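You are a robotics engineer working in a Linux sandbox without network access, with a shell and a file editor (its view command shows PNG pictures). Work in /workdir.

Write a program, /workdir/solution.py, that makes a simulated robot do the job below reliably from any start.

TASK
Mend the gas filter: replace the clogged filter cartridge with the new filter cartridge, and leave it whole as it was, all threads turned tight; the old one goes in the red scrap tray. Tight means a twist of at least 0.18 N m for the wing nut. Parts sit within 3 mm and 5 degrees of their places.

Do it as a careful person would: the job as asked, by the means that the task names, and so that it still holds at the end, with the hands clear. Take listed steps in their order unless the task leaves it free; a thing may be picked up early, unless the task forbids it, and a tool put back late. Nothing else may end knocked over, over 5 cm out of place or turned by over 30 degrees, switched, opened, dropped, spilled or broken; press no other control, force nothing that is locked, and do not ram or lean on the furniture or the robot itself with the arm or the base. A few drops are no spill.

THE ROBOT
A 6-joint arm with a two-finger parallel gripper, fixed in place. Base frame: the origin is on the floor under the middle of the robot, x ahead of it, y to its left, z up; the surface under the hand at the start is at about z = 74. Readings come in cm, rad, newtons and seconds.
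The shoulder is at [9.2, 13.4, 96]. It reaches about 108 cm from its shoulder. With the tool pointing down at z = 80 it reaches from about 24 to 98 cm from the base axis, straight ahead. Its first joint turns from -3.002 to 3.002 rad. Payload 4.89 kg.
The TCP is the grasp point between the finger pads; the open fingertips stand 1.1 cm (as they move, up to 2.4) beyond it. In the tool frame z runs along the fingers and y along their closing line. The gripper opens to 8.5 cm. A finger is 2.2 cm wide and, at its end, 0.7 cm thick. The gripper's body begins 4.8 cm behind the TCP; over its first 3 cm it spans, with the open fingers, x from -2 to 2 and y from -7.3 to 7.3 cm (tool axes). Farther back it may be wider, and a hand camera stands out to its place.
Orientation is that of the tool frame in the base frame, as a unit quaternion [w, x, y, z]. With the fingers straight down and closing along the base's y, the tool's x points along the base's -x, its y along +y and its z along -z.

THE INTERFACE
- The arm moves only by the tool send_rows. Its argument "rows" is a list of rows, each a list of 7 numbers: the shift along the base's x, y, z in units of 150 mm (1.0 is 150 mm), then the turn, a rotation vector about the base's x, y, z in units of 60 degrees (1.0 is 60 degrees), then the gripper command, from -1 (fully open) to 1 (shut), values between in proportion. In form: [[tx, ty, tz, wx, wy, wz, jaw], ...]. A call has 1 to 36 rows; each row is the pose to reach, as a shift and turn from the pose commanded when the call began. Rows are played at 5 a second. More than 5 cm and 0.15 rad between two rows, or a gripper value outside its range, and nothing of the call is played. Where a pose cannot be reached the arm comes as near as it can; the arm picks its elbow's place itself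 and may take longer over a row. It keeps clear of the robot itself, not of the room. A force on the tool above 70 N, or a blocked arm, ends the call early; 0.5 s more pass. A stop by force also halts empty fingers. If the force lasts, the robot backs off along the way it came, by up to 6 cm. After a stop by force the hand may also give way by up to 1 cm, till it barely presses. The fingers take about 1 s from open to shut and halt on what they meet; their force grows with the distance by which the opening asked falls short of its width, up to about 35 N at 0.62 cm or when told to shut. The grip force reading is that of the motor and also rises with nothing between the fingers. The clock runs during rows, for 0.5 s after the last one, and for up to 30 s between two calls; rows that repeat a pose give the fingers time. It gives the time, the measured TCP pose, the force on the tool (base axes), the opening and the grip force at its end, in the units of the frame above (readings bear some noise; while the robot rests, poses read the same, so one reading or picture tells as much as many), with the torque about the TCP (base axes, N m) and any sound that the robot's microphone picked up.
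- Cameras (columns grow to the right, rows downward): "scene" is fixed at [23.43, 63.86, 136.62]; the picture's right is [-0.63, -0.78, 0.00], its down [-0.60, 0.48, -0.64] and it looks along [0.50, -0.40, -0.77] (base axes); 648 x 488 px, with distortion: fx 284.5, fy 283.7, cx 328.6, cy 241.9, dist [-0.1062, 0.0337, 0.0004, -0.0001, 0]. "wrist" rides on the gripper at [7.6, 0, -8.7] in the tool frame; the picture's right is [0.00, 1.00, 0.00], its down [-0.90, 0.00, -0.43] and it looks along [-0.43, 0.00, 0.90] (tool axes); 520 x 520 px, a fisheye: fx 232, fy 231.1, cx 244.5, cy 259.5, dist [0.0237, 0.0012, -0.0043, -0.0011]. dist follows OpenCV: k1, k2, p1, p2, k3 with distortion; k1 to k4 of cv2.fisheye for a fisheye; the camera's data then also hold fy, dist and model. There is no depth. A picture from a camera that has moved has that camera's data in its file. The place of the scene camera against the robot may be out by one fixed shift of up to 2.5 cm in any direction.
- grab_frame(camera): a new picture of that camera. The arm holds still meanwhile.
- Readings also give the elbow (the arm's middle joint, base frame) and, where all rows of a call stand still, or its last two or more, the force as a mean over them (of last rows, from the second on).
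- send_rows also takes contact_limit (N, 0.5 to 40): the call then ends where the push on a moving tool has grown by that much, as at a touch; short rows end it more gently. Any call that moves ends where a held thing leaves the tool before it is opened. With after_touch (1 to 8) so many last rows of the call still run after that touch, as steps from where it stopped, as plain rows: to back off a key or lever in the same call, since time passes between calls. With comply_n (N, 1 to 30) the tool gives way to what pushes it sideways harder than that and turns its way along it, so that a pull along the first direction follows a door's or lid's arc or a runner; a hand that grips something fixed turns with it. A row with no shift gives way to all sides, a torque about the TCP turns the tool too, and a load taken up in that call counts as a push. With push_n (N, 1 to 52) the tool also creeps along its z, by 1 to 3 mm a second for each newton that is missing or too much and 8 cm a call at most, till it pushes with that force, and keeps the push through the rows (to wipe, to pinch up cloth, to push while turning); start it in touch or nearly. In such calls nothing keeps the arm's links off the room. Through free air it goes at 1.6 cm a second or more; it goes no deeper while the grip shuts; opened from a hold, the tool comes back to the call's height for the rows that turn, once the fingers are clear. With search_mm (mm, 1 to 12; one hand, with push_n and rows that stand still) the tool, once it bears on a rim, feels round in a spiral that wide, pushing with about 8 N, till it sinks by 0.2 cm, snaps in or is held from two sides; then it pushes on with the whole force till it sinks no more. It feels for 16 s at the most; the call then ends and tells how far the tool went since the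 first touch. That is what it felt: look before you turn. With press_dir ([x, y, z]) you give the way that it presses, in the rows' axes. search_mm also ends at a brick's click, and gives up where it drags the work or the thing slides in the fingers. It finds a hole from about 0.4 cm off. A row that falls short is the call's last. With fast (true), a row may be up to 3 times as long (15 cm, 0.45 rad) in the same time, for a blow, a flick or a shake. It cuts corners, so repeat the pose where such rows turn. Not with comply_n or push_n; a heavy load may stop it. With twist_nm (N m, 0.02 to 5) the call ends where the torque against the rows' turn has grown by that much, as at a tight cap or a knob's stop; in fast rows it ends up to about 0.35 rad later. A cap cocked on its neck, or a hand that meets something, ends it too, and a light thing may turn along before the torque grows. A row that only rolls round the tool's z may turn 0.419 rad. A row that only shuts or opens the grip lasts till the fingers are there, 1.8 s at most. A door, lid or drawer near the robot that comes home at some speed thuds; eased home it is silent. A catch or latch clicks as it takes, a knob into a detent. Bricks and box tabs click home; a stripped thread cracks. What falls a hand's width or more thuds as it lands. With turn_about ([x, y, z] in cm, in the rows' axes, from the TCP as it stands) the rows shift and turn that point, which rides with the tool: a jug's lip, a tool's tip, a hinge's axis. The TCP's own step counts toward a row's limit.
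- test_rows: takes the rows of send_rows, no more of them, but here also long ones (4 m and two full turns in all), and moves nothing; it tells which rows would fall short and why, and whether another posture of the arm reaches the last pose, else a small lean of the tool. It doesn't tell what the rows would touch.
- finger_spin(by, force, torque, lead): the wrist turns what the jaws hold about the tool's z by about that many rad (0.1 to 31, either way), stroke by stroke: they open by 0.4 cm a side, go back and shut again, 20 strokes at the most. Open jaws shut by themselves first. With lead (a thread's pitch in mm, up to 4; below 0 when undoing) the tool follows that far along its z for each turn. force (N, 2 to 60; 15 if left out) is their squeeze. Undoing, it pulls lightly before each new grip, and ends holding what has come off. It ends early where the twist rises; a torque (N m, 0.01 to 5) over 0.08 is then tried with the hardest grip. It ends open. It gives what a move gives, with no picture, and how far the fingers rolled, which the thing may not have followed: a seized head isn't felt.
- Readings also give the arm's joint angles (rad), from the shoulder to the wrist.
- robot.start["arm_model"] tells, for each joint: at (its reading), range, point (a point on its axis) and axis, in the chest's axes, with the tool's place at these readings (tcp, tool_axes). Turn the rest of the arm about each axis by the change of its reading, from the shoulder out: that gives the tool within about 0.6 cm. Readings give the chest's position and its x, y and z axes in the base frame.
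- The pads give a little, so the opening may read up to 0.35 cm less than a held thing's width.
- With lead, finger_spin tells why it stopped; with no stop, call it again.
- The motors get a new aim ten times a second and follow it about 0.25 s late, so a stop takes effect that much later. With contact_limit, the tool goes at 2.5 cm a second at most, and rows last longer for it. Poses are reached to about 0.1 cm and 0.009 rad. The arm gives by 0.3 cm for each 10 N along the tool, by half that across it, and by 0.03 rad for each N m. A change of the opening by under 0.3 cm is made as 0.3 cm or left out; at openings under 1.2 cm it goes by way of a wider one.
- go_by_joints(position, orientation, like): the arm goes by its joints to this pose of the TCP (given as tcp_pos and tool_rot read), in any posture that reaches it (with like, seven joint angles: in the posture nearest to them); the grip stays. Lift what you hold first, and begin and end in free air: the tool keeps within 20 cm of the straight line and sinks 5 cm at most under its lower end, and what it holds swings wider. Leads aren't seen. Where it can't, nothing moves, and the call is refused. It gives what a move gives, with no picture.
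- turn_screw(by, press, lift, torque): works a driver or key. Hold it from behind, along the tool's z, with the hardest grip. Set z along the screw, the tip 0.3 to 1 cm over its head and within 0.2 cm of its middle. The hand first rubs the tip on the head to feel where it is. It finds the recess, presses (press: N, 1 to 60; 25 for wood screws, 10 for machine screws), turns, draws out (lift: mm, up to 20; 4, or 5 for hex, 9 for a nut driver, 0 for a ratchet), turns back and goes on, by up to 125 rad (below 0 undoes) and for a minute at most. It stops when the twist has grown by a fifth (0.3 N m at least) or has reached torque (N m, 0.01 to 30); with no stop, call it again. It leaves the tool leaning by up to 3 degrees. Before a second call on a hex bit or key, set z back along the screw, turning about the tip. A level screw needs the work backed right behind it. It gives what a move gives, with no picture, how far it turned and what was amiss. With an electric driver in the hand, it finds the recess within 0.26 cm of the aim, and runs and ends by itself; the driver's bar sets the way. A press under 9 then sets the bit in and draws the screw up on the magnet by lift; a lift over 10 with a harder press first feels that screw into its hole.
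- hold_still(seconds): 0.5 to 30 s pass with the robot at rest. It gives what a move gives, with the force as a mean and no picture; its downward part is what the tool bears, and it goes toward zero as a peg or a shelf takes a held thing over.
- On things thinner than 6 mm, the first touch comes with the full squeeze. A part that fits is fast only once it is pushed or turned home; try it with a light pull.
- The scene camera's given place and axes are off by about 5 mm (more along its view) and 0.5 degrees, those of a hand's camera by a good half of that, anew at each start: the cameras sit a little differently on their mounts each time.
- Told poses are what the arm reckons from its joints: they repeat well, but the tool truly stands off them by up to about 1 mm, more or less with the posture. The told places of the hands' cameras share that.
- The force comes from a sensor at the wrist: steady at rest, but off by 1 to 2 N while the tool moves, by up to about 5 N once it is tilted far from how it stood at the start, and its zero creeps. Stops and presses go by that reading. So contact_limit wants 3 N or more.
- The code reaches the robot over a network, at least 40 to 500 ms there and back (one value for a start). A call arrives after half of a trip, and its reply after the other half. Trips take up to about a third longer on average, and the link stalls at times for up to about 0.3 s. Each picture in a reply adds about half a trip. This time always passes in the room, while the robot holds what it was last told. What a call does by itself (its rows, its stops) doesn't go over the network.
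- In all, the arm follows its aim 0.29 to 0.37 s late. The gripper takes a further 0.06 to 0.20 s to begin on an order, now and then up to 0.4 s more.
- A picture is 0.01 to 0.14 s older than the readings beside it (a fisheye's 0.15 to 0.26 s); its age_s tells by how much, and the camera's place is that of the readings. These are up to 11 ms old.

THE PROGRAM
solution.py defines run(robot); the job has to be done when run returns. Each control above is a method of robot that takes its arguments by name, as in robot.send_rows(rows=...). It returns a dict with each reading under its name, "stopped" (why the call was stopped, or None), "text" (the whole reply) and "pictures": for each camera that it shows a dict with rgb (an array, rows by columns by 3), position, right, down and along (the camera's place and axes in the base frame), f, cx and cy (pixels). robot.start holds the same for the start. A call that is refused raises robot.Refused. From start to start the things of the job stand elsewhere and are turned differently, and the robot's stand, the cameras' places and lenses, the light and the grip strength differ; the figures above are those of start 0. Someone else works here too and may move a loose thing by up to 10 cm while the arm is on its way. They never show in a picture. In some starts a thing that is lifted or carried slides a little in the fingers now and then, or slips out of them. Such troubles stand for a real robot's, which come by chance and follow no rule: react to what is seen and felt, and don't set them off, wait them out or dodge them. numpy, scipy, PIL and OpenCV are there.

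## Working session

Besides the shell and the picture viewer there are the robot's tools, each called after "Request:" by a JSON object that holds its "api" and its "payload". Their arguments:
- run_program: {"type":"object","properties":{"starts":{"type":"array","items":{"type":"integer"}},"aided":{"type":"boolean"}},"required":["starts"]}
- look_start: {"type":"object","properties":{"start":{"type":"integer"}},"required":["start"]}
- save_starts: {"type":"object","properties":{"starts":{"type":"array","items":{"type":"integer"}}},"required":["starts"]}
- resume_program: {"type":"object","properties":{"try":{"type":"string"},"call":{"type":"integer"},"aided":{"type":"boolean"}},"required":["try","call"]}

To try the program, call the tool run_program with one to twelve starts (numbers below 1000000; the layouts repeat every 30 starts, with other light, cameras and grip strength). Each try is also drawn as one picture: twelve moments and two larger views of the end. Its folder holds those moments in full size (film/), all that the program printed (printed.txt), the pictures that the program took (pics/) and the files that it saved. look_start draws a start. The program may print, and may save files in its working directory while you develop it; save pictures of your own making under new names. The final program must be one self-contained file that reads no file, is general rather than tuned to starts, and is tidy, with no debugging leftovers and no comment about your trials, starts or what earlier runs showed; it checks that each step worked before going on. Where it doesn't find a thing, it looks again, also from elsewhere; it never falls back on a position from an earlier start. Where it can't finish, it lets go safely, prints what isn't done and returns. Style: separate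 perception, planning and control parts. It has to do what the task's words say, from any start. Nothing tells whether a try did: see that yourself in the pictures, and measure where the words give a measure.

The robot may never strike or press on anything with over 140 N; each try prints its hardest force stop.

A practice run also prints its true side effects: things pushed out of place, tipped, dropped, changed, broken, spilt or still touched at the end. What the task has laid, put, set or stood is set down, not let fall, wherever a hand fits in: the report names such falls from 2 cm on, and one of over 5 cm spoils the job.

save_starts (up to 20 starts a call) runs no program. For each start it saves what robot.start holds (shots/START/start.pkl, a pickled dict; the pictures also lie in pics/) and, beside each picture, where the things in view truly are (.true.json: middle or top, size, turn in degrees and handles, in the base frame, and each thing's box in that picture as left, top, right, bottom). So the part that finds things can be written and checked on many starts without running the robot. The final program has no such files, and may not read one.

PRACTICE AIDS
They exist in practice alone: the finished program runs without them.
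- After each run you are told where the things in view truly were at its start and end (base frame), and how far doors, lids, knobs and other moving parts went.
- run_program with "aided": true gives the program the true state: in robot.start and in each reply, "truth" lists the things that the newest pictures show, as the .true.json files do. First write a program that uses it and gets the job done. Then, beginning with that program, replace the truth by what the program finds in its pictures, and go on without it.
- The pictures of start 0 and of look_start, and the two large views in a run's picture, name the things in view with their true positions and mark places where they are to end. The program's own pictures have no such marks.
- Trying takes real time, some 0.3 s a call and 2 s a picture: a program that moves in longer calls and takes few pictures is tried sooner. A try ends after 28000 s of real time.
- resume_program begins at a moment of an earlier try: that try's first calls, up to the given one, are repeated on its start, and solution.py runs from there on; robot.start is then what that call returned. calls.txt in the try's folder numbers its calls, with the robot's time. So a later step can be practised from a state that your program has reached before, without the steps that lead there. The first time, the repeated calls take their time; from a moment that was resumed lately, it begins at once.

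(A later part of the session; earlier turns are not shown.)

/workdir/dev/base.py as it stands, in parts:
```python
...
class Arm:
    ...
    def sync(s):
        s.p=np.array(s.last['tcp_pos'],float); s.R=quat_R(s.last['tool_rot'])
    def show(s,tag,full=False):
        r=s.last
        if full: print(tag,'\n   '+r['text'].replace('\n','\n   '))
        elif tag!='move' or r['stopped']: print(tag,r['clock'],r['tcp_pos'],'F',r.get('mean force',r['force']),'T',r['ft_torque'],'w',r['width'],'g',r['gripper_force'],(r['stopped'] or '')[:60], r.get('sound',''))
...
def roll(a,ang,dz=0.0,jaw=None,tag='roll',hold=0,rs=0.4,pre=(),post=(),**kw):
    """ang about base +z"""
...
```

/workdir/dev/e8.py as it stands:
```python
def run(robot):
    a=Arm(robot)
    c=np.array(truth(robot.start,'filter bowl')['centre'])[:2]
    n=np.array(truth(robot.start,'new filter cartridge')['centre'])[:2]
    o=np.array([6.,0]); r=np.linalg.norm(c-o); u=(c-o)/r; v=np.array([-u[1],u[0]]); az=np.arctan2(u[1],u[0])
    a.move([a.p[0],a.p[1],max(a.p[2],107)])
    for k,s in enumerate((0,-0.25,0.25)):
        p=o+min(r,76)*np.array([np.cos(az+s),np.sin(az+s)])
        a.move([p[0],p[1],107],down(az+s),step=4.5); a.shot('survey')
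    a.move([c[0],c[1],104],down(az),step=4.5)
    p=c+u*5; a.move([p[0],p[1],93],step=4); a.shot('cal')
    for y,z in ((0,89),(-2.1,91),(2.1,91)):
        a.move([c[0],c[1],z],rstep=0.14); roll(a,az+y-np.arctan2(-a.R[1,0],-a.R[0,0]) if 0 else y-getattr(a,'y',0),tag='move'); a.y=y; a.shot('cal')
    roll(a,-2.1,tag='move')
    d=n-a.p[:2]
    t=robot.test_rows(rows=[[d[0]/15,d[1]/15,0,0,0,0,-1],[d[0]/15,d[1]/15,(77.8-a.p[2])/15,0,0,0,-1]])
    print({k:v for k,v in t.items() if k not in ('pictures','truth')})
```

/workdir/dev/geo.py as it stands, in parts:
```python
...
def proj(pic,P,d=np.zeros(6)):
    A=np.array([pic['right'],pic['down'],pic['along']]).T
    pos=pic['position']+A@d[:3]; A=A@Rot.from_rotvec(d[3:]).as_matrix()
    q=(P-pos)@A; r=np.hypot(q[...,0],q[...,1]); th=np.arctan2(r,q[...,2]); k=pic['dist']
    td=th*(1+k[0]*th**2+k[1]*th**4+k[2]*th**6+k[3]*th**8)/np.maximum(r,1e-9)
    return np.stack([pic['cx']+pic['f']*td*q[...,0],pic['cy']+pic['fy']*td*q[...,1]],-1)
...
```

View /tmp/a.png

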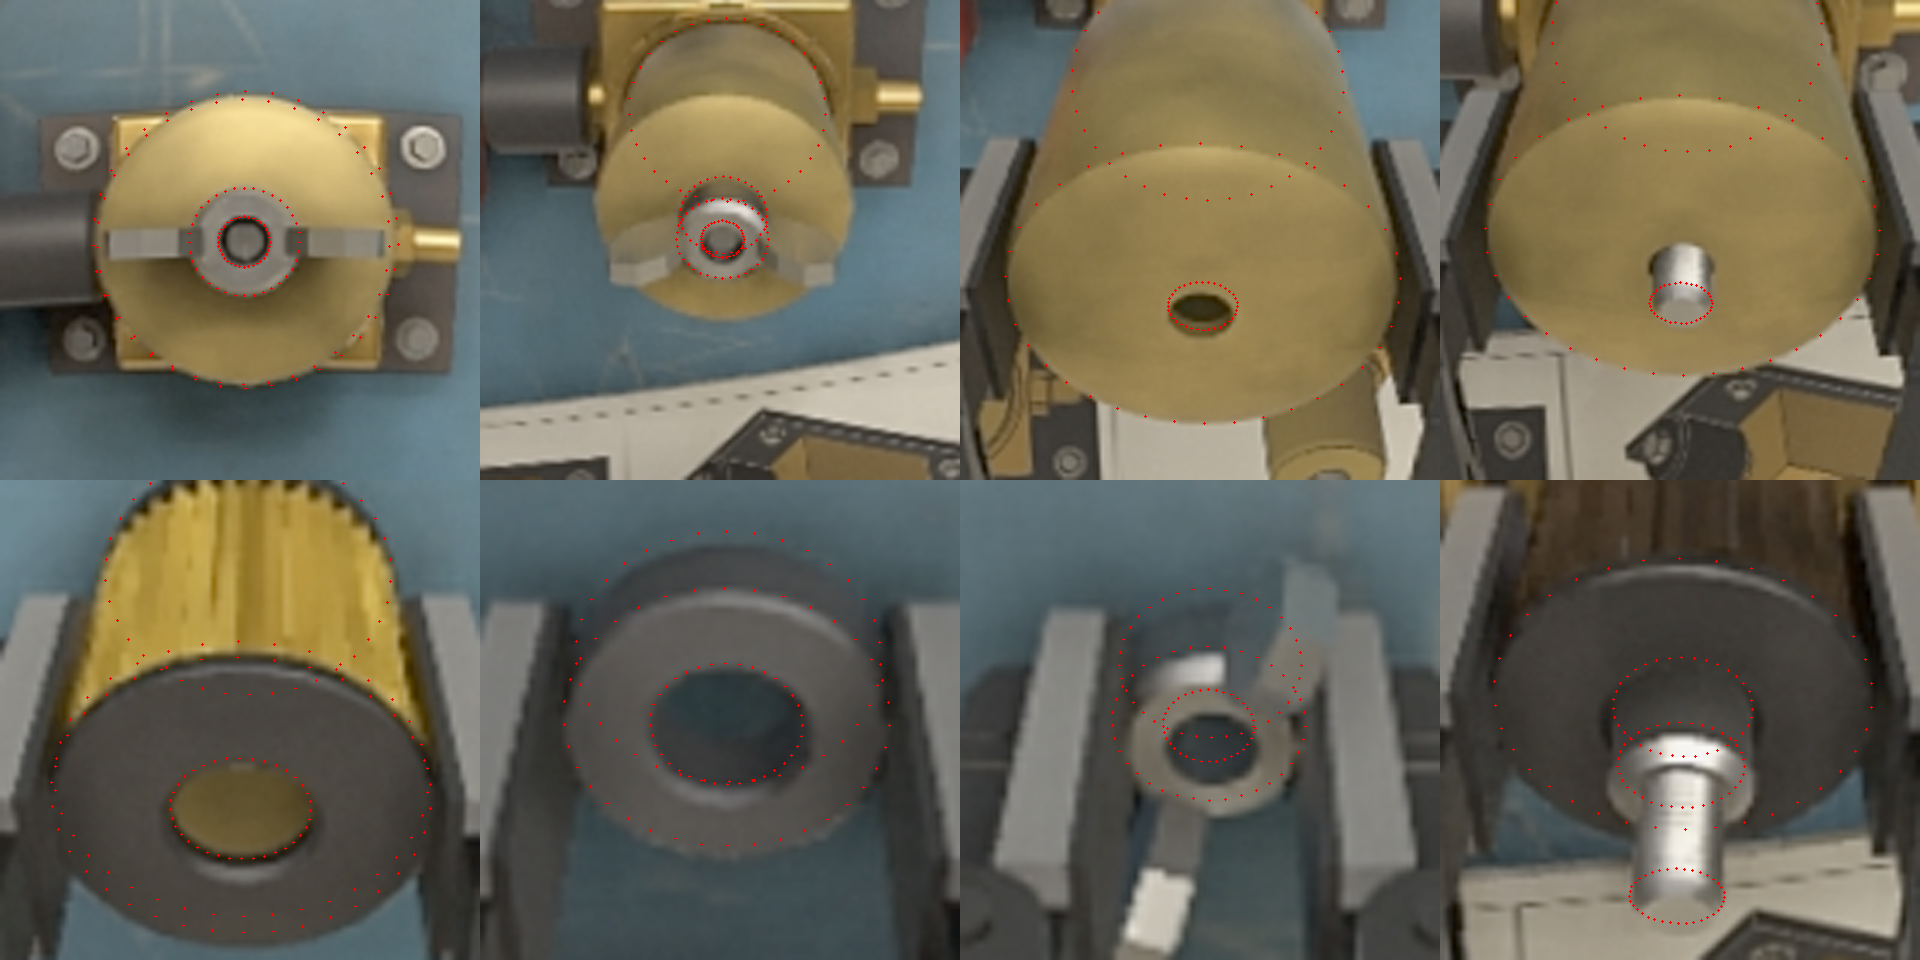

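```bash
mkdir -p /workdir/src; cd /workdir/src; cat > p0_head.py <<'E'
"""Replace the clogged cartridge of the gas filter with the new one.

The filter is a stack on a centre post: cartridge, swarf catcher ring, bowl, wing nut.
The stack is taken down, the old cartridge is set in the scrap tray, and the stack is
built up again round the new one.

Units are cm, rad, N and N m, in the base frame unless said otherwise.
"""
from dataclasses import dataclass, replace

import cv2
import numpy as np
from scipy.optimize import least_squares
from scipy.spatial.transform import Rotation

# ======================================================================================
# The things of the job
# ======================================================================================

UP = np.array([0.0, 0.0, 1.0])
BENCH, GREY, BRASS, RED = range(4)      # colour classes

NOMINAL_BENCH_Z = 74.0
STUD_TOP = 11.2                         # heights are above the bench
BODY_RADIUS, BODY_HEIGHT = 7.5, 4.8     # valve body with its plate and coil
TRAY_SIZE, TRAY_FLOOR = (14.0, 11.0, 3.0), 0.4
LEAFLET_SIZE = (42.0, 19.3, 26.5)
THREAD_PITCH = 0.125
WING_SPAN, WING_HEIGHT = 4.4, 2.2
FLAT_ANGLE = np.pi / 8                  # between the nut's wings and a flat of its hub


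@dataclass(frozen=True)
class Part:
    """A round part; heights are above its own underside."""
    name: str
    radius: float
    height: float
    bore: float         # radius of the hole in its top
    seat: float         # height of its underside above the bench, when in the filter
    width: float        # between the finger pads
    tips: float         # height of the fingertips when it is gripped
    top: tuple          # colour classes of its top and of its flank
    flank: tuple
    arcs: tuple         # edges that show well: (radius, height, "near" or "far" half)


NUT = Part("wing nut", 0.9, 1.1, 0.42, 10.32, 1.66, 0.15, (GREY, BRASS), (),
           ((0.83, 1.1, "far"), (0.83, 1.1, "near"), (0.42, 1.1, "far"), (0.42, 1.1, "near")))
BOWL = Part("filter bowl", 2.7, 5.9, 0.47, 4.42, 5.4, 2.6, (BRASS,), (BRASS,),
            ((2.66, 5.9, "far"), (2.66, 5.9, "near"), (2.7, 0.0, "near")))
RING = Part("swarf catcher ring", 1.5, 1.0, 0.75, 8.8, 3.0, 0.15, (GREY,), (GREY,),
            ((1.48, 0.97, "far"), (1.48, 0.03, "near"), (0.73, 0.97, "near"), (0.7, 0.9, "far")))
NEW_CARTRIDGE = Part("new filter cartridge", 1.9, 4.4, 0.75, 4.4, 3.75, 1.5, (GREY,), (BRASS,),
                     ((1.88, 4.37, "far"), (1.88, 4.2, "near"), (1.88, 0.03, "near"),
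                      (0.72, 4.35, "near"), (0.7, 4.2, "far")))
OLD_CARTRIDGE = replace(NEW_CARTRIDGE, name="clogged filter cartridge", flank=(GREY, BRASS))


@dataclass(frozen=True)
class Placement:
    """Where a part is: the middle of its underside, its axis and the line of a nut's wings."""
    foot: np.ndarray
    axis: np.ndarray
    wings: float = 0.0


@dataclass(frozen=True)
class Pose:
    """A pose of the tool: it faces along yaw, camera behind, fingers tipped forward by lean."""
    pos: np.ndarray
    yaw: float
    lean: float = 0.0

    @property
    def axes(self):
        turn = Rotation.from_euler("ZY", [self.yaw, -self.lean]).as_matrix()
        return turn * [-1.0, 1.0, -1.0]

    def at_height(self, z):
        return replace(self, pos=point(self.pos, z))

    def shifted(self, shift):
        return replace(self, pos=self.pos + shift)

    def towards(self, other, share):
        return Pose(self.pos + share * (other.pos - self.pos),
                    self.yaw + share * (other.yaw - self.yaw),
                    self.lean + share * (other.lean - self.lean))


class JobError(Exception):
    """The job cannot go on."""


def point(xy, z):
    return np.array([xy[0], xy[1], z], float)


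def heading(angle):
    """Level unit vectors at these angles."""
    return np.stack([np.cos(angle), np.sin(angle), np.zeros_like(angle, float)], -1)


def unit(vectors):
    return vectors / np.maximum(np.linalg.norm(vectors, axis=-1, keepdims=True), 1e-9)


def level_distance(a, b):
    return np.linalg.norm(np.asarray(a)[..., :2] - np.asarray(b)[..., :2], axis=-1)


def wrap(angle, period=2 * np.pi):
    return (angle + period / 2) % period - period / 2


def fingertip_reach(opening):
    """How far the fingertips stand beyond the TCP; they swing on parallel links."""
    return np.sqrt(5.715 ** 2 - (opening / 2 - 0.45) ** 2) - 3.3


E
cat > p1_perc.py <<'E'
# ======================================================================================
# Perception
# ======================================================================================

def step_up(x, width):
    return 0.5 + 0.5 * np.tanh(x / width)


def sample(image, pixels):
    """Bilinear samples of an image; zero outside it."""
    flat = pixels.reshape(-1, 2).astype(np.float32)
    count = len(flat)
    padded = np.pad(flat, ((0, -count % 256), (0, 0))).reshape(-1, 256, 2)
    values = cv2.remap(image, padded, None, cv2.INTER_LINEAR)
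    return values.reshape((-1,) + image.shape[2:])[:count].reshape(pixels.shape[:-1] + image.shape[2:])


def classify_colours(rgb):
    """Soft colour classes of each pixel, judged against the blue of the bench."""
    logs = np.log(cv2.GaussianBlur(rgb, (0, 0), 0.8) + 0.06 * np.median(rgb) + 1.0)
    warmth = logs[..., 0] - logs[..., 2]
    redness = logs[..., 0] - logs[..., 1]
    blue = warmth < min(-0.15, np.percentile(warmth, 3) + 0.35)
    blue |= warmth <= np.percentile(warmth, 1)
    warmth -= np.median(warmth[blue])
    redness -= np.median(redness[blue])
    bench = step_up(0.27 - warmth, 0.08)
    red = step_up(redness - 0.75 - 0.12 * np.maximum(warmth, 1.0), 0.1)
    brass = step_up(warmth - 0.95, 0.15) * (1 - red)
    grey = np.maximum(1 - bench - red - brass, 0)
    return np.dstack([bench, grey, brass, red]).astype(np.float32)


class View:
    """One picture and the geometry of its camera."""

    def __init__(self, picture, tool=None, opening=None):
        """tool is (position, axes) for the camera that rides on the gripper."""
        self.picture, self.tool, self.opening = picture, tool, opening
        self.told_axes = np.array([picture["right"], picture["down"], picture["along"]]).T
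        self.correct(np.zeros(6))
        rgb = picture["rgb"].astype(np.float32)
        self.colours = classify_colours(rgb)
        level = np.median(rgb[rgb.max(2) > 8])
        self.shades = np.sqrt(cv2.GaussianBlur(rgb, (0, 0), 0.8) / level)

    def correct(self, mount_error):
        """Apply a shift and turn of the camera on its mount, given in its own axes."""
        self.eye = self.picture["position"] + self.told_axes @ mount_error[:3]
        self.axes = self.told_axes @ Rotation.from_rotvec(mount_error[3:]).as_matrix()

    def project(self, points):
        pic = self.picture
        x, y, z = np.moveaxis((points - self.eye) @ self.axes, -1, 0)
        k = np.pad(np.asarray(pic.get("dist", ()), float), (0, 5))
        if pic.get("model") == "fisheye":
            r = np.maximum(np.hypot(x, y), 1e-9)
            t = np.arctan2(r, z)
            scale = t * np.polyval([k[3], k[2], k[1], k[0], 1.0], t * t) / r
            u, v = x * scale, y * scale
        else:
            x, y = x / np.maximum(z, 1e-3), y / np.maximum(z, 1e-3)
            r2 = x * x + y * y
            scale = np.polyval([k[4], k[1], k[0], 1.0], np.minimum(r2, 4.0))
            u = x * scale + 2 * k[2] * x * y + k[3] * (r2 + 2 * x * x)
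            v = y * scale + 2 * k[3] * x * y + k[2] * (r2 + 2 * y * y)
        return np.stack([pic["cx"] + pic["f"] * u, pic["cy"] + pic.get("fy", pic["f"]) * v], -1)

    def sees(self, points):
        """Which points lie in the picture and are not behind the gripper."""
        pixels = self.project(points)
        size = np.array(self.colours.shape[1::-1])
        seen = ((pixels > 2) & (pixels < size - 3)).all(-1)
        seen &= unit(points - self.eye) @ self.axes[:, 2] > 0.5
        if self.tool is None:
            return seen
        position, axes = self.tool
        eye, ray = (self.eye - position) @ axes, (points - self.eye) @ axes
        for x in (1.2, 0.0, -1.2):
            share = (x - eye[0]) / np.minimum(ray[..., 0], -1e-6)
            y, z = np.abs(eye[1] + share * ray[..., 1]), eye[2] + share * ray[..., 2]
            finger = (z < fingertip_reach(self.opening) + 0.3) & (y > self.opening / 2 - 0.1)
            seen &= ~((share < 1) & (finger | (z < -3.0)))
        return seen

    def colours_at(self, points):
        """Colour classes at these points; all zero where they are not seen."""
        return sample(self.colours, self.project(points)) * self.sees(points)[..., None]


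# ---- Coarse search by colour ---------------------------------------------------------

def grid_round(middle, reach, step):
    """A square grid of points at the height of middle, indexed [x, y]."""
    ticks = np.arange(-reach, reach + step / 2, step)
    x, y = np.meshgrid(ticks, ticks, indexing="ij")
    return np.stack([x, y, np.zeros_like(x)], -1) + middle


def agreement(views, pattern, classes, places=1):
    """For each place, how well the points pattern(view) show these colour classes."""
    shown, seen, total = np.zeros(places), np.zeros(places), np.zeros(places)
    for view in views:
        points, counted = pattern(view)
        colours = view.colours_at(points) * counted[..., None]
        shown += colours[..., list(classes)].sum((1, 2))
        seen += colours.sum((1, 2))
        total = np.maximum(total, counted.sum(1))
    return (shown + 0.25) / (np.maximum(seen, 0.7 * total) + 0.5)


def facing(feet, axis, eye):
    """Unit vectors across the axis, towards the eye and sideways, and the eye's distance."""
    towards = eye - feet
    towards = towards - (towards @ axis)[..., None] * axis
    near = unit(towards + [1e-4, 2e-4, 3e-4])
    return near, np.cross(axis, near), np.linalg.norm(towards, axis=-1)


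def rim_pattern(feet, axis, rims, outside=None):
    """A pattern of points on rims (radius, height, first angle, last angle, count).

    Angles count from the side of the eye. With outside, a part, the points count only
    where that part does not cover them.
    """
    radius, height, angle = np.concatenate(
        [np.stack([np.full(n, r), np.full(n, h), np.linspace(a, b, n)]) for r, h, a, b, n in rims], 1)

    def pattern(view):
        near, side, _ = facing(feet, axis, view.eye)
        points = (feet[:, None] + height[:, None] * axis
                  + (radius * np.cos(angle))[:, None] * near[:, None]
                  + (radius * np.sin(angle))[:, None] * side[:, None])
        counted = np.ones(points.shape[:2], bool)
        if outside is not None:
            rays = unit(points - view.eye)
            climb = rays @ axis
            climb = np.where(np.abs(climb) < 1e-3, 1e-3, climb)
            for level in np.linspace(0, outside.height, 5):
                crossing = points + rays * ((level - height) / climb)[..., None]
                off_axis = np.linalg.norm(crossing - feet[:, None] - level * axis, axis=-1)
                counted &= off_axis > outside.radius + 0.25
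        return points, counted
    return pattern


def wing_pattern(feet, angles):
    """A pattern of points on the upper edges of the wings of upright nuts."""
    spans = np.array([-2.0, -1.7, -1.4, -1.1, 1.1, 1.4, 1.7, 2.0])
    heights = np.minimum(np.abs(spans) + 0.2, WING_HEIGHT - 0.1)
    points = feet[:, None] + spans[:, None] * heading(angles)[:, None] + heights[:, None] * UP
    return lambda view: (points, np.ones(points.shape[:2], bool))


def standing_score(views, part, feet, ground=BENCH):
    """How much the pictures look like the part standing upright at each of the feet."""
    r, h, bore, count = part.radius, part.height, part.bore, len(feet)
    whole = (-3.0, 3.0)
    face = [(bore + share * (r - bore), h, *whole, 12) for share in (0.35, 0.7)]
    around = [(r + 0.55, level, *whole, 16) for level in (0, h / 2, h)]
    score = agreement(views, rim_pattern(feet, UP, face), part.top, count)
    score *= agreement(views, rim_pattern(feet, UP, around, part), (ground,), count)
    if part.flank:
        flank = [(0.8 * r, share * h, -0.9, 0.9, 5) for share in (0.15, 0.35, 0.55)]
        slant = np.mean([level_distance(view.eye, feet) > 3 * r for view in views], 0)
        solid = part.top + part.flank
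        score *= (slant * agreement(views, rim_pattern(feet, UP, flank), part.flank, count) ** 0.5
                  + (1 - slant) * agreement(views, rim_pattern(feet, UP, flank), set(solid), count))
    return score


def filter_score(views, feet):
    """How much the pictures look like the closed filter standing at each of the feet."""
    whole, top, count = (-3.0, 3.0), BOWL.seat + BOWL.height, len(feet)
    brass = [(2.1, top, *whole, 14), (2.2, 8.0, -1.2, 1.2, 6), (2.2, 6.0, -1.2, 1.2, 6)]
    beside = [(4.2, top, 1.6, 4.7, 10), (9.0, 0.0, -2.4, 2.4, 14)]
    return (agreement(views, rim_pattern(feet, UP, brass), (BRASS,), count)
            * agreement(views, rim_pattern(feet, UP, [(0.6, top + 1, *whole, 8)]), (GREY,), count) ** 0.3
            * agreement(views, rim_pattern(feet, UP, [(3.8, 0.5, *whole, 14)]), (GREY, BRASS), count)
            * agreement(views, rim_pattern(feet, UP, beside), (BENCH,), count) ** 0.5)


def best_place(views, score, middle, reach, step, probe_height, allowed=None):
    """The best scoring place near middle, among those where something stands; and its score."""
    feet = grid_round(middle, reach, step).reshape(-1, 3)
    colours = np.array([view.colours_at(feet + probe_height * UP) for view in views])
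    likely = colours[..., BENCH].sum(0) < 0.6 * colours.sum((0, 2))
    if allowed is not None:
        likely &= allowed(feet)
    feet = feet[likely]
    if not len(feet):
        return middle, 0.0
    scores = np.concatenate([score(views, chunk) for chunk in np.array_split(feet, len(feet) // 2000 + 1)])
    return feet[scores.argmax()], float(scores.max())


def colour_map(views, middle, reach, step):
    """A grid, and on it the colour classes that each view shows there."""
    grid = grid_round(middle, reach, step)
    return grid, np.array([view.colours_at(grid) for view in views])


def match_shape(grid, layers, angles):
    """Best place and turn of a flat shape: layers are (map, mask(along, across)) pairs."""
    step = grid[1, 0, 0] - grid[0, 0, 0]
    offsets = grid_round(np.zeros(3), step * np.ceil(27 / step), step)
    best = (0.0, grid[0, 0], 0.0)
    for angle in angles:
        along, across = offsets @ heading(angle), offsets @ heading(angle + np.pi / 2)
        score = 1.0
        for layer, mask in layers:
            kernel = mask(along, across).astype(np.float32)
            score = score * cv2.filter2D(layer.astype(np.float32), -1, kernel / kernel.sum(),
                                         borderType=cv2.BORDER_CONSTANT)
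        peak = np.unravel_index(score.argmax(), score.shape)
        if score[peak] > best[0]:
            best = (float(score[peak]), grid[peak], angle)
    return best


def find_tray(view, middle, reach, step):
    """The tray's (middle, turn), or None."""
    grid, (colours,) = colour_map([view], middle + 0.7 * TRAY_SIZE[2] * UP, reach, step)

    def beyond(along, across):
        return np.maximum(np.abs(along) - TRAY_SIZE[0] / 2, np.abs(across) - TRAY_SIZE[1] / 2)

    score, place, angle = match_shape(
        grid, [(colours[..., RED], lambda a, b: beyond(a, b) < 0),
               (1 - colours[..., RED], lambda a, b: (beyond(a, b) > 0) & (beyond(a, b) < 2)),
               (0.5 + 0.5 * colours[..., BENCH], lambda a, b: (beyond(a, b) > 2) & (beyond(a, b) < 5))],
        np.radians(np.arange(0, 180, 6)))
    return (point(place, middle[2]), angle) if score > 0.25 else None


def find_leaflet(views, middle):
    """The middle of the leaflet's front foot and the direction behind it, or None."""
    grid, colours = colour_map(views, middle, 65, 1.0)
    bench = colours[..., BENCH].max(0)
    covered = (1 - bench) * (colours.sum(3).max(0) > 0.5)
    half = LEAFLET_SIZE[0] / 2
    score, place, angle = match_shape(
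        grid, [(covered, lambda t, s: (t > 0) & (t < 4) & (np.abs(s) < half)),
               (bench, lambda t, s: (t < 0) & (t > -3) & (np.abs(s) < half)),
               (1 - covered, lambda t, s: (np.abs(t - 1) < 2) & (np.abs(s - half - 2.5) < 2)),
               (1 - covered, lambda t, s: (np.abs(t - 1) < 2) & (np.abs(s + half + 2.5) < 2))],
        np.radians(np.arange(0, 360, 3)))
    return (place, angle) if score > 0.4 else None


def bare_bench(views, middle):
    """A grid round middle, and how far bare bench is seen to extend round each point of it."""
    step = 0.5
    grid, colours = colour_map(views, middle, 35, step)
    bare = (colours[..., BENCH].max(0) > 0.5).astype(np.uint8)
    bare = np.pad(cv2.medianBlur(bare, 3), 1)
    return grid, step * cv2.distanceTransform(bare, cv2.DIST_L2, 5)[1:-1, 1:-1]


def wing_angle(views, foot, ground):
    """The line of the wings of a nut that stands at foot, and how plainly they show."""
    angles = np.radians(np.arange(0, 180, 2.0))
    feet = np.tile(foot, (len(angles), 1))
    others = [c for c in (BENCH, GREY, BRASS) if c != ground] if ground == BENCH else [GREY]
    score = agreement(views, wing_pattern(feet, angles), others, len(angles))
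    score = sum(np.roll(score, k) for k in range(-3, 4)) / 7
    return float(angles[score.argmax()]), float(score.max() - np.median(score))


# ---- Fine fit to edges ---------------------------------------------------------------

def outline(part, place, eye):
    """Points on the edges of the part, the edges' directions there, and which face the eye."""
    near, side, distance = facing(place.foot, place.axis, eye)
    points, tangents, visible = [], [], []
    for radius, height, half in part.arcs:
        count = int(np.clip(12 * radius, 9, 26))
        angle = np.linspace(-1.45, 1.45, count) + (np.pi if half == "far" else 0)
        cos, sin = np.cos(angle)[:, None], np.sin(angle)[:, None]
        points.append(place.foot + height * place.axis + radius * (cos * near + sin * side))
        tangents.append(cos * side - sin * near)
        visible.append((height > part.height / 2) | (cos[:, 0] * distance > 1.3 * radius))
    return np.concatenate(points), np.concatenate(tangents), np.concatenate(visible)


def edge_normals(view, points, tangents):
    pixels = view.project(points)
    along = unit(view.project(points + 0.02 * tangents) - pixels)
    return pixels, along[..., ::-1] * [1.0, -1.0]


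def edge_strength(view, pixels, normals):
    """How sharply the colour changes across these pixels: 0 to 1."""
    along = normals[..., ::-1] * [1.0, -1.0]
    change = sum(sample(view.shades, pixels + k * along + normals)
                 - sample(view.shades, pixels + k * along - normals) for k in (-1.2, 0.0, 1.2))
    size = np.linalg.norm(change, axis=-1) / 3
    return size / (size + 0.08)


def edge_score(view, part, place, shifts):
    """How well the part's outline lies on edges of the picture, for each shift of it."""
    points, tangents, visible = outline(part, place, view.eye)
    points = points[visible] + shifts[:, None]
    seen = view.sees(points)
    strength = edge_strength(view, *edge_normals(view, points, tangents[visible]))
    return (strength * seen).sum(1) / np.maximum(seen.sum(1), 0.6 * visible.sum())


def nearest_edges(view, part, place, reach):
    """For each outline point: the edge found within reach pixels, its normal and its weight."""
    points, tangents, visible = outline(part, place, view.eye)
    pixels, normals = edge_normals(view, points, tangents)
    offsets = np.arange(-reach, reach + 0.01, 0.25)
    strength = edge_strength(view, pixels[:, None] + offsets[:, None] * normals[:, None], normals[:, None])
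    peaks = np.pad((strength[:, 1:-1] >= strength[:, :-2]) & (strength[:, 1:-1] > strength[:, 2:]),
                   ((0, 0), (1, 1)))
    merit = strength * peaks * np.exp(-0.5 * (offsets / reach) ** 2)
    weights = merit.max(1) * visible * view.sees(points)
    return pixels + offsets[merit.argmax(1)][:, None] * normals, normals, weights


def fit_edges(views, part, place_of, spreads, reaches=(3.0, 2.0, 2.0)):
    """Values, each about its spread or less, that lay the outline at place_of(values) on edges.

    Also gives the share of the outline that then lies on edges.
    """
    values = np.zeros(len(spreads))
    for reach in reaches:
        place = place_of(values)
        edges = [nearest_edges(view, part, place, reach) for view in views]

        def misses(trial):
            place = place_of(trial)
            return np.concatenate([((view.project(outline(part, place, view.eye)[0]) - found) * normals).sum(1)
                                   for view, (found, normals, _) in zip(views, edges)])

        weights = np.concatenate([edge[2] for edge in edges])

        def residuals(trial):
            miss = misses(trial)
            return np.concatenate([2.0 * weights * miss / (1 + (miss / 0.6) ** 2) ** 0.35, trial / spreads])

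        values = least_squares(residuals, values, x_scale=spreads, max_nfev=15).x
    on_edge = (np.abs(misses(values)) < 0.8) & (weights > 0.2)
    return values, float(on_edge.sum() / max((weights > 0).sum(), 0.4 * len(weights)))


def refine_standing(views, part, foot, reach):
    """The exact foot of a part that stands within reach of foot, and the quality of the fit."""
    shifts = grid_round(np.zeros(3), reach, reach / 10).reshape(-1, 3)
    scores = sum(edge_score(view, part, Placement(foot, UP), shifts) for view in views)
    foot = foot + shifts[scores.argmax()]
    shift, quality = fit_edges(views, part, lambda v: Placement(foot + point(v, 0), UP), np.full(2, 0.5))
    return foot + point(shift, 0), quality


def calibrate(views, bowl_feet):
    """The wrist camera's mount error and the bowl's foot, from views all round the bowl.

    bowl_feet holds the foot as each view sees it with no correction.
    """
    top = BOWL.height * UP
    middle = np.mean(bowl_feet, 0)
    spreads = np.array([0.3, 0.3, 0.3, 0.006, 0.006, 0.006, 1.0, 1.0])
    for view in views:
        view.correct(np.zeros(6))
    seen_at = np.array([view.project(foot + top) for view, foot in zip(views, bowl_feet)])

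    def place_of(values):
        for view in views:
            view.correct(values[:6])
        return Placement(middle + point(values[6:], 0), UP)

    def residuals(values):
        centre = place_of(values).foot + top
        return np.concatenate([(np.array([view.project(centre) for view in views]) - seen_at).ravel(),
                               values / spreads])

    rough = least_squares(residuals, np.zeros(8), x_scale=spreads).x
    lid = replace(BOWL, arcs=BOWL.arcs[:2])
    fine, quality = fit_edges(views, lid, lambda values: place_of(rough + values), spreads)
    return (rough + fine)[:6], place_of(rough + fine).foot, quality


E
cd ../dev; cat > lib.py <<'E'
import pickle,glob,json,time,sys,os
for _f in sorted(glob.glob('/workdir/src/p*.py')): exec(compile(open(_f).read(),_f,'exec'))
def load(f): return pickle.load(open(f,'rb'))
def qR(q): return Rotation.from_quat([q[1],q[2],q[3],q[0]]).as_matrix()
def oldview(f):
    d=load(f); l=d['last']; return View(d['pic'],(np.array(l['tcp_pos']),qR(l['tool_rot'])),l['width'])
def truths(s):
    th={}
    for c in ('scene','wrist'):
        for t in json.load(open(f'/workdir/shots/{s%30}/pics/000_{c}.true.json'))['things']: th[t['name']]=t
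    return th
def showcol(v):
    return np.clip(v.colours@np.array([[200,80,0],[160,160,160],[0,220,255],[0,0,255]]),0,255).astype(np.uint8)
E
cat > t1.py <<'E'
from lib import *
for s in range(30):
    d=load(f'/workdir/shots/{s}/start.pkl'); th=truths(s); out=[]
    for cam in ('scene','wrist'):
        v=View(d['pictures'][cam]) if cam=='scene' else View(d['pictures'][cam],(np.array(d['tcp_pos']),qR(d['tool_rot'])),d['width'])
        t=time.time(); r=find_tray(v,np.array([40.,0,74]),90,1.0)
        out.append('none' if r is None else '%.1f'%level_distance(r[0],th['scrap']['top']))
    print(s,*out,end=' | ')
print(time.time()-t)
for R in sorted(glob.glob('/workdir/runs/011_*')):
    s=int(R.split('start')[1]); th=truths(s); c=point(th['filter bowl']['centre'],74); n=point(th['new filter cartridge']['centre'],74)
    fs=sorted(glob.glob(R+'/shot*.pkl')); vs=[oldview(f) for f in fs]; o=f'{s:3d}'
    t=time.time()
    for v in vs[:3]:
        p,sc=best_place([v],filter_score,c+[3,3,0],45,0.7,8); p2,sc2=best_place([v],filter_score,c+[3,3,0],60,0.7,8,lambda f:level_distance(f,c)>6)
        o+=f' F {level_distance(p,c):.1f} {sc:.2f}/{sc2:.2f}'
    f=lambda v,feet:standing_score(v,NEW_CARTRIDGE,feet)
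    p,sc=best_place(vs[:3],f,c,50,0.4,2.2); p2,sc2=best_place(vs[:3],f,c,60,0.4,2.2,lambda f:level_distance(f,n)>4)
    o+=f' N {level_distance(p,n):.1f} {sc:.2f}/{sc2:.2f}'
    L=find_leaflet(vs[:3],c); tl=[x for x in load(fs[0])['truth'] if 'leaflet' in x['name']]
    if L and tl: o+=' L %.1f %.0f'%(level_distance(L[0]+9.65*heading(L[1]),tl[0]['centre']),np.degrees(wrap(L[1]-np.radians(tl[0]['yaw']+90))))
    else: o+=f' L {L is not None}'
    cv=vs[3:]; lid=replace(BOWL,arcs=BOWL.arcs[:2]); feet=[refine_standing([v],lid,c+[0.3,-0.3,BOWL.seat],1.2)[0] for v in cv]
    m,foot,q=calibrate(cv,feet)
    w=wing_angle(cv,point(foot,74+NUT.seat),BRASS)
    print(o,'cal',(foot-c)[:2].round(2),m[:3].round(2),'%.2f'%q,'w %.0f %.2f'%(np.degrees(w[0]),w[1]),'t%.0f'%(time.time()-t))
E
python3 t1.py
```

```text
0 0.2 0.2 | 1 1.6 0.6 | 2 3.1 0.1 | 3 2.9 1.0 | 4 1.0 0.3 | 5 1.7 4.3 | 6 1.5 0.2 | 7 1.7 0.3 | 8 3.8 none | 9 0.7 0.4 | 10 1.7 none | 11 2.6 0.6 | 12 2.6 0.2 | 13 1.1 0.7 | 14 1.9 0.5 | 15 1.6 0.6 | 16 2.9 0.8 | 17 0.4 none | 18 0.8 0.8 | 19 1.1 none | 20 1.1 none | 21 1.6 0.5 | 22 1.6 0.1 | 23 2.2 0.2 | 24 2.3 1.0 | 25 4.6 none | 26 0.4 0.4 | 27 0.5 none | 28 1.7 7.7 | 29 1.6 0.7 | 0.15715456008911133
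 11 F 0.7 0.74/0.26 F 0.7 0.71/0.35 F 0.0 0.60/0.26 N 0.8 0.72/0.29 L 0.6 2 cal [-0.04  0.07] [ 0.09  0.08 -0.36] 0.87 w 178 0.67 t5
 16 F 0.0 0.72/0.31 F 0.7 0.76/0.35 F 0.0 0.73/0.18 N 0.6 0.78/0.30 L 0.6 1 cal [ 0.02 -0.03] [-0.03 -0.02  0.05] 0.91 w 88 0.69 t4
 17 F 0.7 0.77/0.33 F 0.7 0.75/0.36 F 0.7 0.67/0.27 N 0.6 0.73/0.28 L 0.8 1 cal [-0.03 -0.04] [0.35 0.02 0.  ] 0.89 w 88 0.70 t4
  2 F 0.7 0.74/0.27 F 0.7 0.69/0.37 F 0.7 0.63/0.29 N 0.2 0.83/0.28 L 0.8 1 cal [-0.03  0.08] [ 0.11  0.04 -0.11] 0.89 w 90 0.68 t5
 21 F 0.7 0.66/0.30 F 0.7 0.68/0.35 F 0.0 0.63/0.31 N 0.4 0.80/0.29 L 0.4 0 cal [-0.08 -0.02] [-0.17 -0.03  0.08] 0.94 w 90 0.68 t5
 23 F 0.7 0.79/0.09 F 0.7 0.75/0.35 F 0.7 0.67/0.27 N 0.8 0.66/0.28 L True cal [-0.01  0.03] [ 0.26  0.32 -0.53] 0.89 w 90 0.70 t4
 25 F 0.7 0.63/0.26 F 0.0 0.68/0.38 F 0.7 0.63/0.25 N 0.4 0.80/0.28 L 1.6 -3 cal [0.   0.07] [ 0.22 -0.02  0.31] 0.90 w 90 0.68 t5
  3 F 0.7 0.74/0.33 F 0.7 0.77/0.36 F 0.7 0.69/0.27 N 1.0 0.82/0.29 L 0.5 0 cal [-0.02 -0.05] [ 0.24  0.06 -0.29] 0.94 w 88 0.71 t5
 31 F 0.0 0.72/0.26 F 0.0 0.72/0.33 F 0.0 0.74/0.08 N 0.3 0.87/0.21 L 0.5 1 cal [-0.11 -0.  ] [-0.02 -0.1  -0.37] 0.92 w 90 0.74 t3
 43 F 0.7 0.56/0.24 F 1.0 0.58/0.42 F 0.0 0.49/0.24 N 0.5 0.71/0.26 L 3.6 0 cal [-0.  -0.4] [0.01 0.06 0.02] 0.55 w 2 0.27 t4
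 58 F 0.0 0.70/0.32 F 0.0 0.69/0.22 F 0.0 0.67/0.21 N 0.2 0.89/0.17 L 0.4 -2 cal [-0.04  0.03] [-0.13 -0.31 -0.35] 0.91 w 90 0.68 t4
  8 F 0.7 0.71/0.14 F 0.0 0.72/0.35 F 0.7 0.65/0.29 N 0.6 0.73/0.27 L 1.3 0 cal [-0.08  0.02] [-0.22 -0.21 -0.26] 0.87 w 90 0.69 t4
```

```bash
cd /workdir; ls; ls dev src runs | head -100; cat src/p0_head.py
```

```text
dev
dump.py
mont.py
pics
runs
shots
solution.py
src
start0
dev:
base.py
e1.py
e2.py
e3.py
e4.py
e5.py
e6.py
e7.py
e8.py
e9.py
geo.py
lib.py
t1.py
view.py

runs:
002_start1
004_start0
005_start0
006_start0
007_start0
008_start0
009_start0
010_start0
011_start11
011_start16
011_start17
011_start2
011_start21
011_start23
011_start25
011_start3
011_start31
011_start43
011_start58
011_start8
012_start0
012_start1
012_start2
012_start3
012_start4
012_start5

src:
p0_head.py
p1_perc.py
"""Replace the clogged cartridge of the gas filter with the new one.

The filter is a stack on a centre post: cartridge, swarf catcher ring, bowl, wing nut.
The stack is taken down, the old cartridge is set in the scrap tray, and the stack is
built up again round the new one.

Units are cm, rad, N and N m, in the base frame unless said otherwise.
"""
from dataclasses import dataclass, replace

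import cv2
import numpy as np
from scipy.optimize import least_squares
from scipy.spatial.transform import Rotation

# ======================================================================================
# The things of the job
# ======================================================================================

UP = np.array([0.0, 0.0, 1.0])
BENCH, GREY, BRASS, RED = range(4)      # colour classes

NOMINAL_BENCH_Z = 74.0
STUD_TOP = 11.2                         # heights are above the bench
BODY_RADIUS, BODY_HEIGHT = 7.5, 4.8     # valve body with its plate and coil
TRAY_SIZE, TRAY_FLOOR = (14.0, 11.0, 3.0), 0.4
LEAFLET_SIZE = (42.0, 19.3, 26.5)
THREAD_PITCH = 0.125
WING_SPAN, WING_HEIGHT = 4.4, 2.2
FLAT_ANGLE = np.pi / 8                  # between the nut's wings and a flat of its hub


@dataclass(frozen=True)
class Part:
    """A round part; heights are above its own underside."""
    name: str
    radius: float
    height: float
    bore: float         # radius of the hole in its top
    seat: float         # height of its underside above the bench, when in the filter
    width: float        # between the finger pads
    tips: float         # height of the fingertips when it is gripped
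    top: tuple          # colour classes of its top and of its flank
    flank: tuple
    arcs: tuple         # edges that show well: (radius, height, "near" or "far" half)


NUT = Part("wing nut", 0.9, 1.1, 0.42, 10.32, 1.66, 0.15, (GREY, BRASS), (),
           ((0.83, 1.1, "far"), (0.83, 1.1, "near"), (0.42, 1.1, "far"), (0.42, 1.1, "near")))
BOWL = Part("filter bowl", 2.7, 5.9, 0.47, 4.42, 5.4, 2.6, (BRASS,), (BRASS,),
            ((2.66, 5.9, "far"), (2.66, 5.9, "near"), (2.7, 0.0, "near")))
RING = Part("swarf catcher ring", 1.5, 1.0, 0.75, 8.8, 3.0, 0.15, (GREY,), (GREY,),
            ((1.48, 0.97, "far"), (1.48, 0.03, "near"), (0.73, 0.97, "near"), (0.7, 0.9, "far")))
NEW_CARTRIDGE = Part("new filter cartridge", 1.9, 4.4, 0.75, 4.4, 3.75, 1.5, (GREY,), (BRASS,),
                     ((1.88, 4.37, "far"), (1.88, 4.2, "near"), (1.88, 0.03, "near"),
                      (0.72, 4.35, "near"), (0.7, 4.2, "far")))
OLD_CARTRIDGE = replace(NEW_CARTRIDGE, name="clogged filter cartridge", flank=(GREY, BRASS))


@dataclass(frozen=True)
class Placement:
    """Where a part is: the middle of its underside, its axis and the line of a nut's wings."""
    foot: np.ndarray
    axis: np.ndarray
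    wings: float = 0.0


@dataclass(frozen=True)
class Pose:
    """A pose of the tool: it faces along yaw, camera behind, fingers tipped forward by lean."""
    pos: np.ndarray
    yaw: float
    lean: float = 0.0

    @property
    def axes(self):
        turn = Rotation.from_euler("ZY", [self.yaw, -self.lean]).as_matrix()
        return turn * [-1.0, 1.0, -1.0]

    def at_height(self, z):
        return replace(self, pos=point(self.pos, z))

    def shifted(self, shift):
        return replace(self, pos=self.pos + shift)

    def towards(self, other, share):
        return Pose(self.pos + share * (other.pos - self.pos),
                    self.yaw + share * (other.yaw - self.yaw),
                    self.lean + share * (other.lean - self.lean))


class JobError(Exception):
    """The job cannot go on."""


def point(xy, z):
    return np.array([xy[0], xy[1], z], float)


def heading(angle):
    """Level unit vectors at these angles."""
    return np.stack([np.cos(angle), np.sin(angle), np.zeros_like(angle, float)], -1)


def unit(vectors):
    return vectors / np.maximum(np.linalg.norm(vectors, axis=-1, keepdims=True), 1e-9)


def level_distance(a, b):
    return np.linalg.norm(np.asarray(a)[..., :2] - np.asarray(b)[..., :2], axis=-1)


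def wrap(angle, period=2 * np.pi):
    return (angle + period / 2) % period - period / 2


def fingertip_reach(opening):
    """How far the fingertips stand beyond the TCP; they swing on parallel links."""
    return np.sqrt(5.715 ** 2 - (opening / 2 - 0.45) ** 2) - 3.3
```

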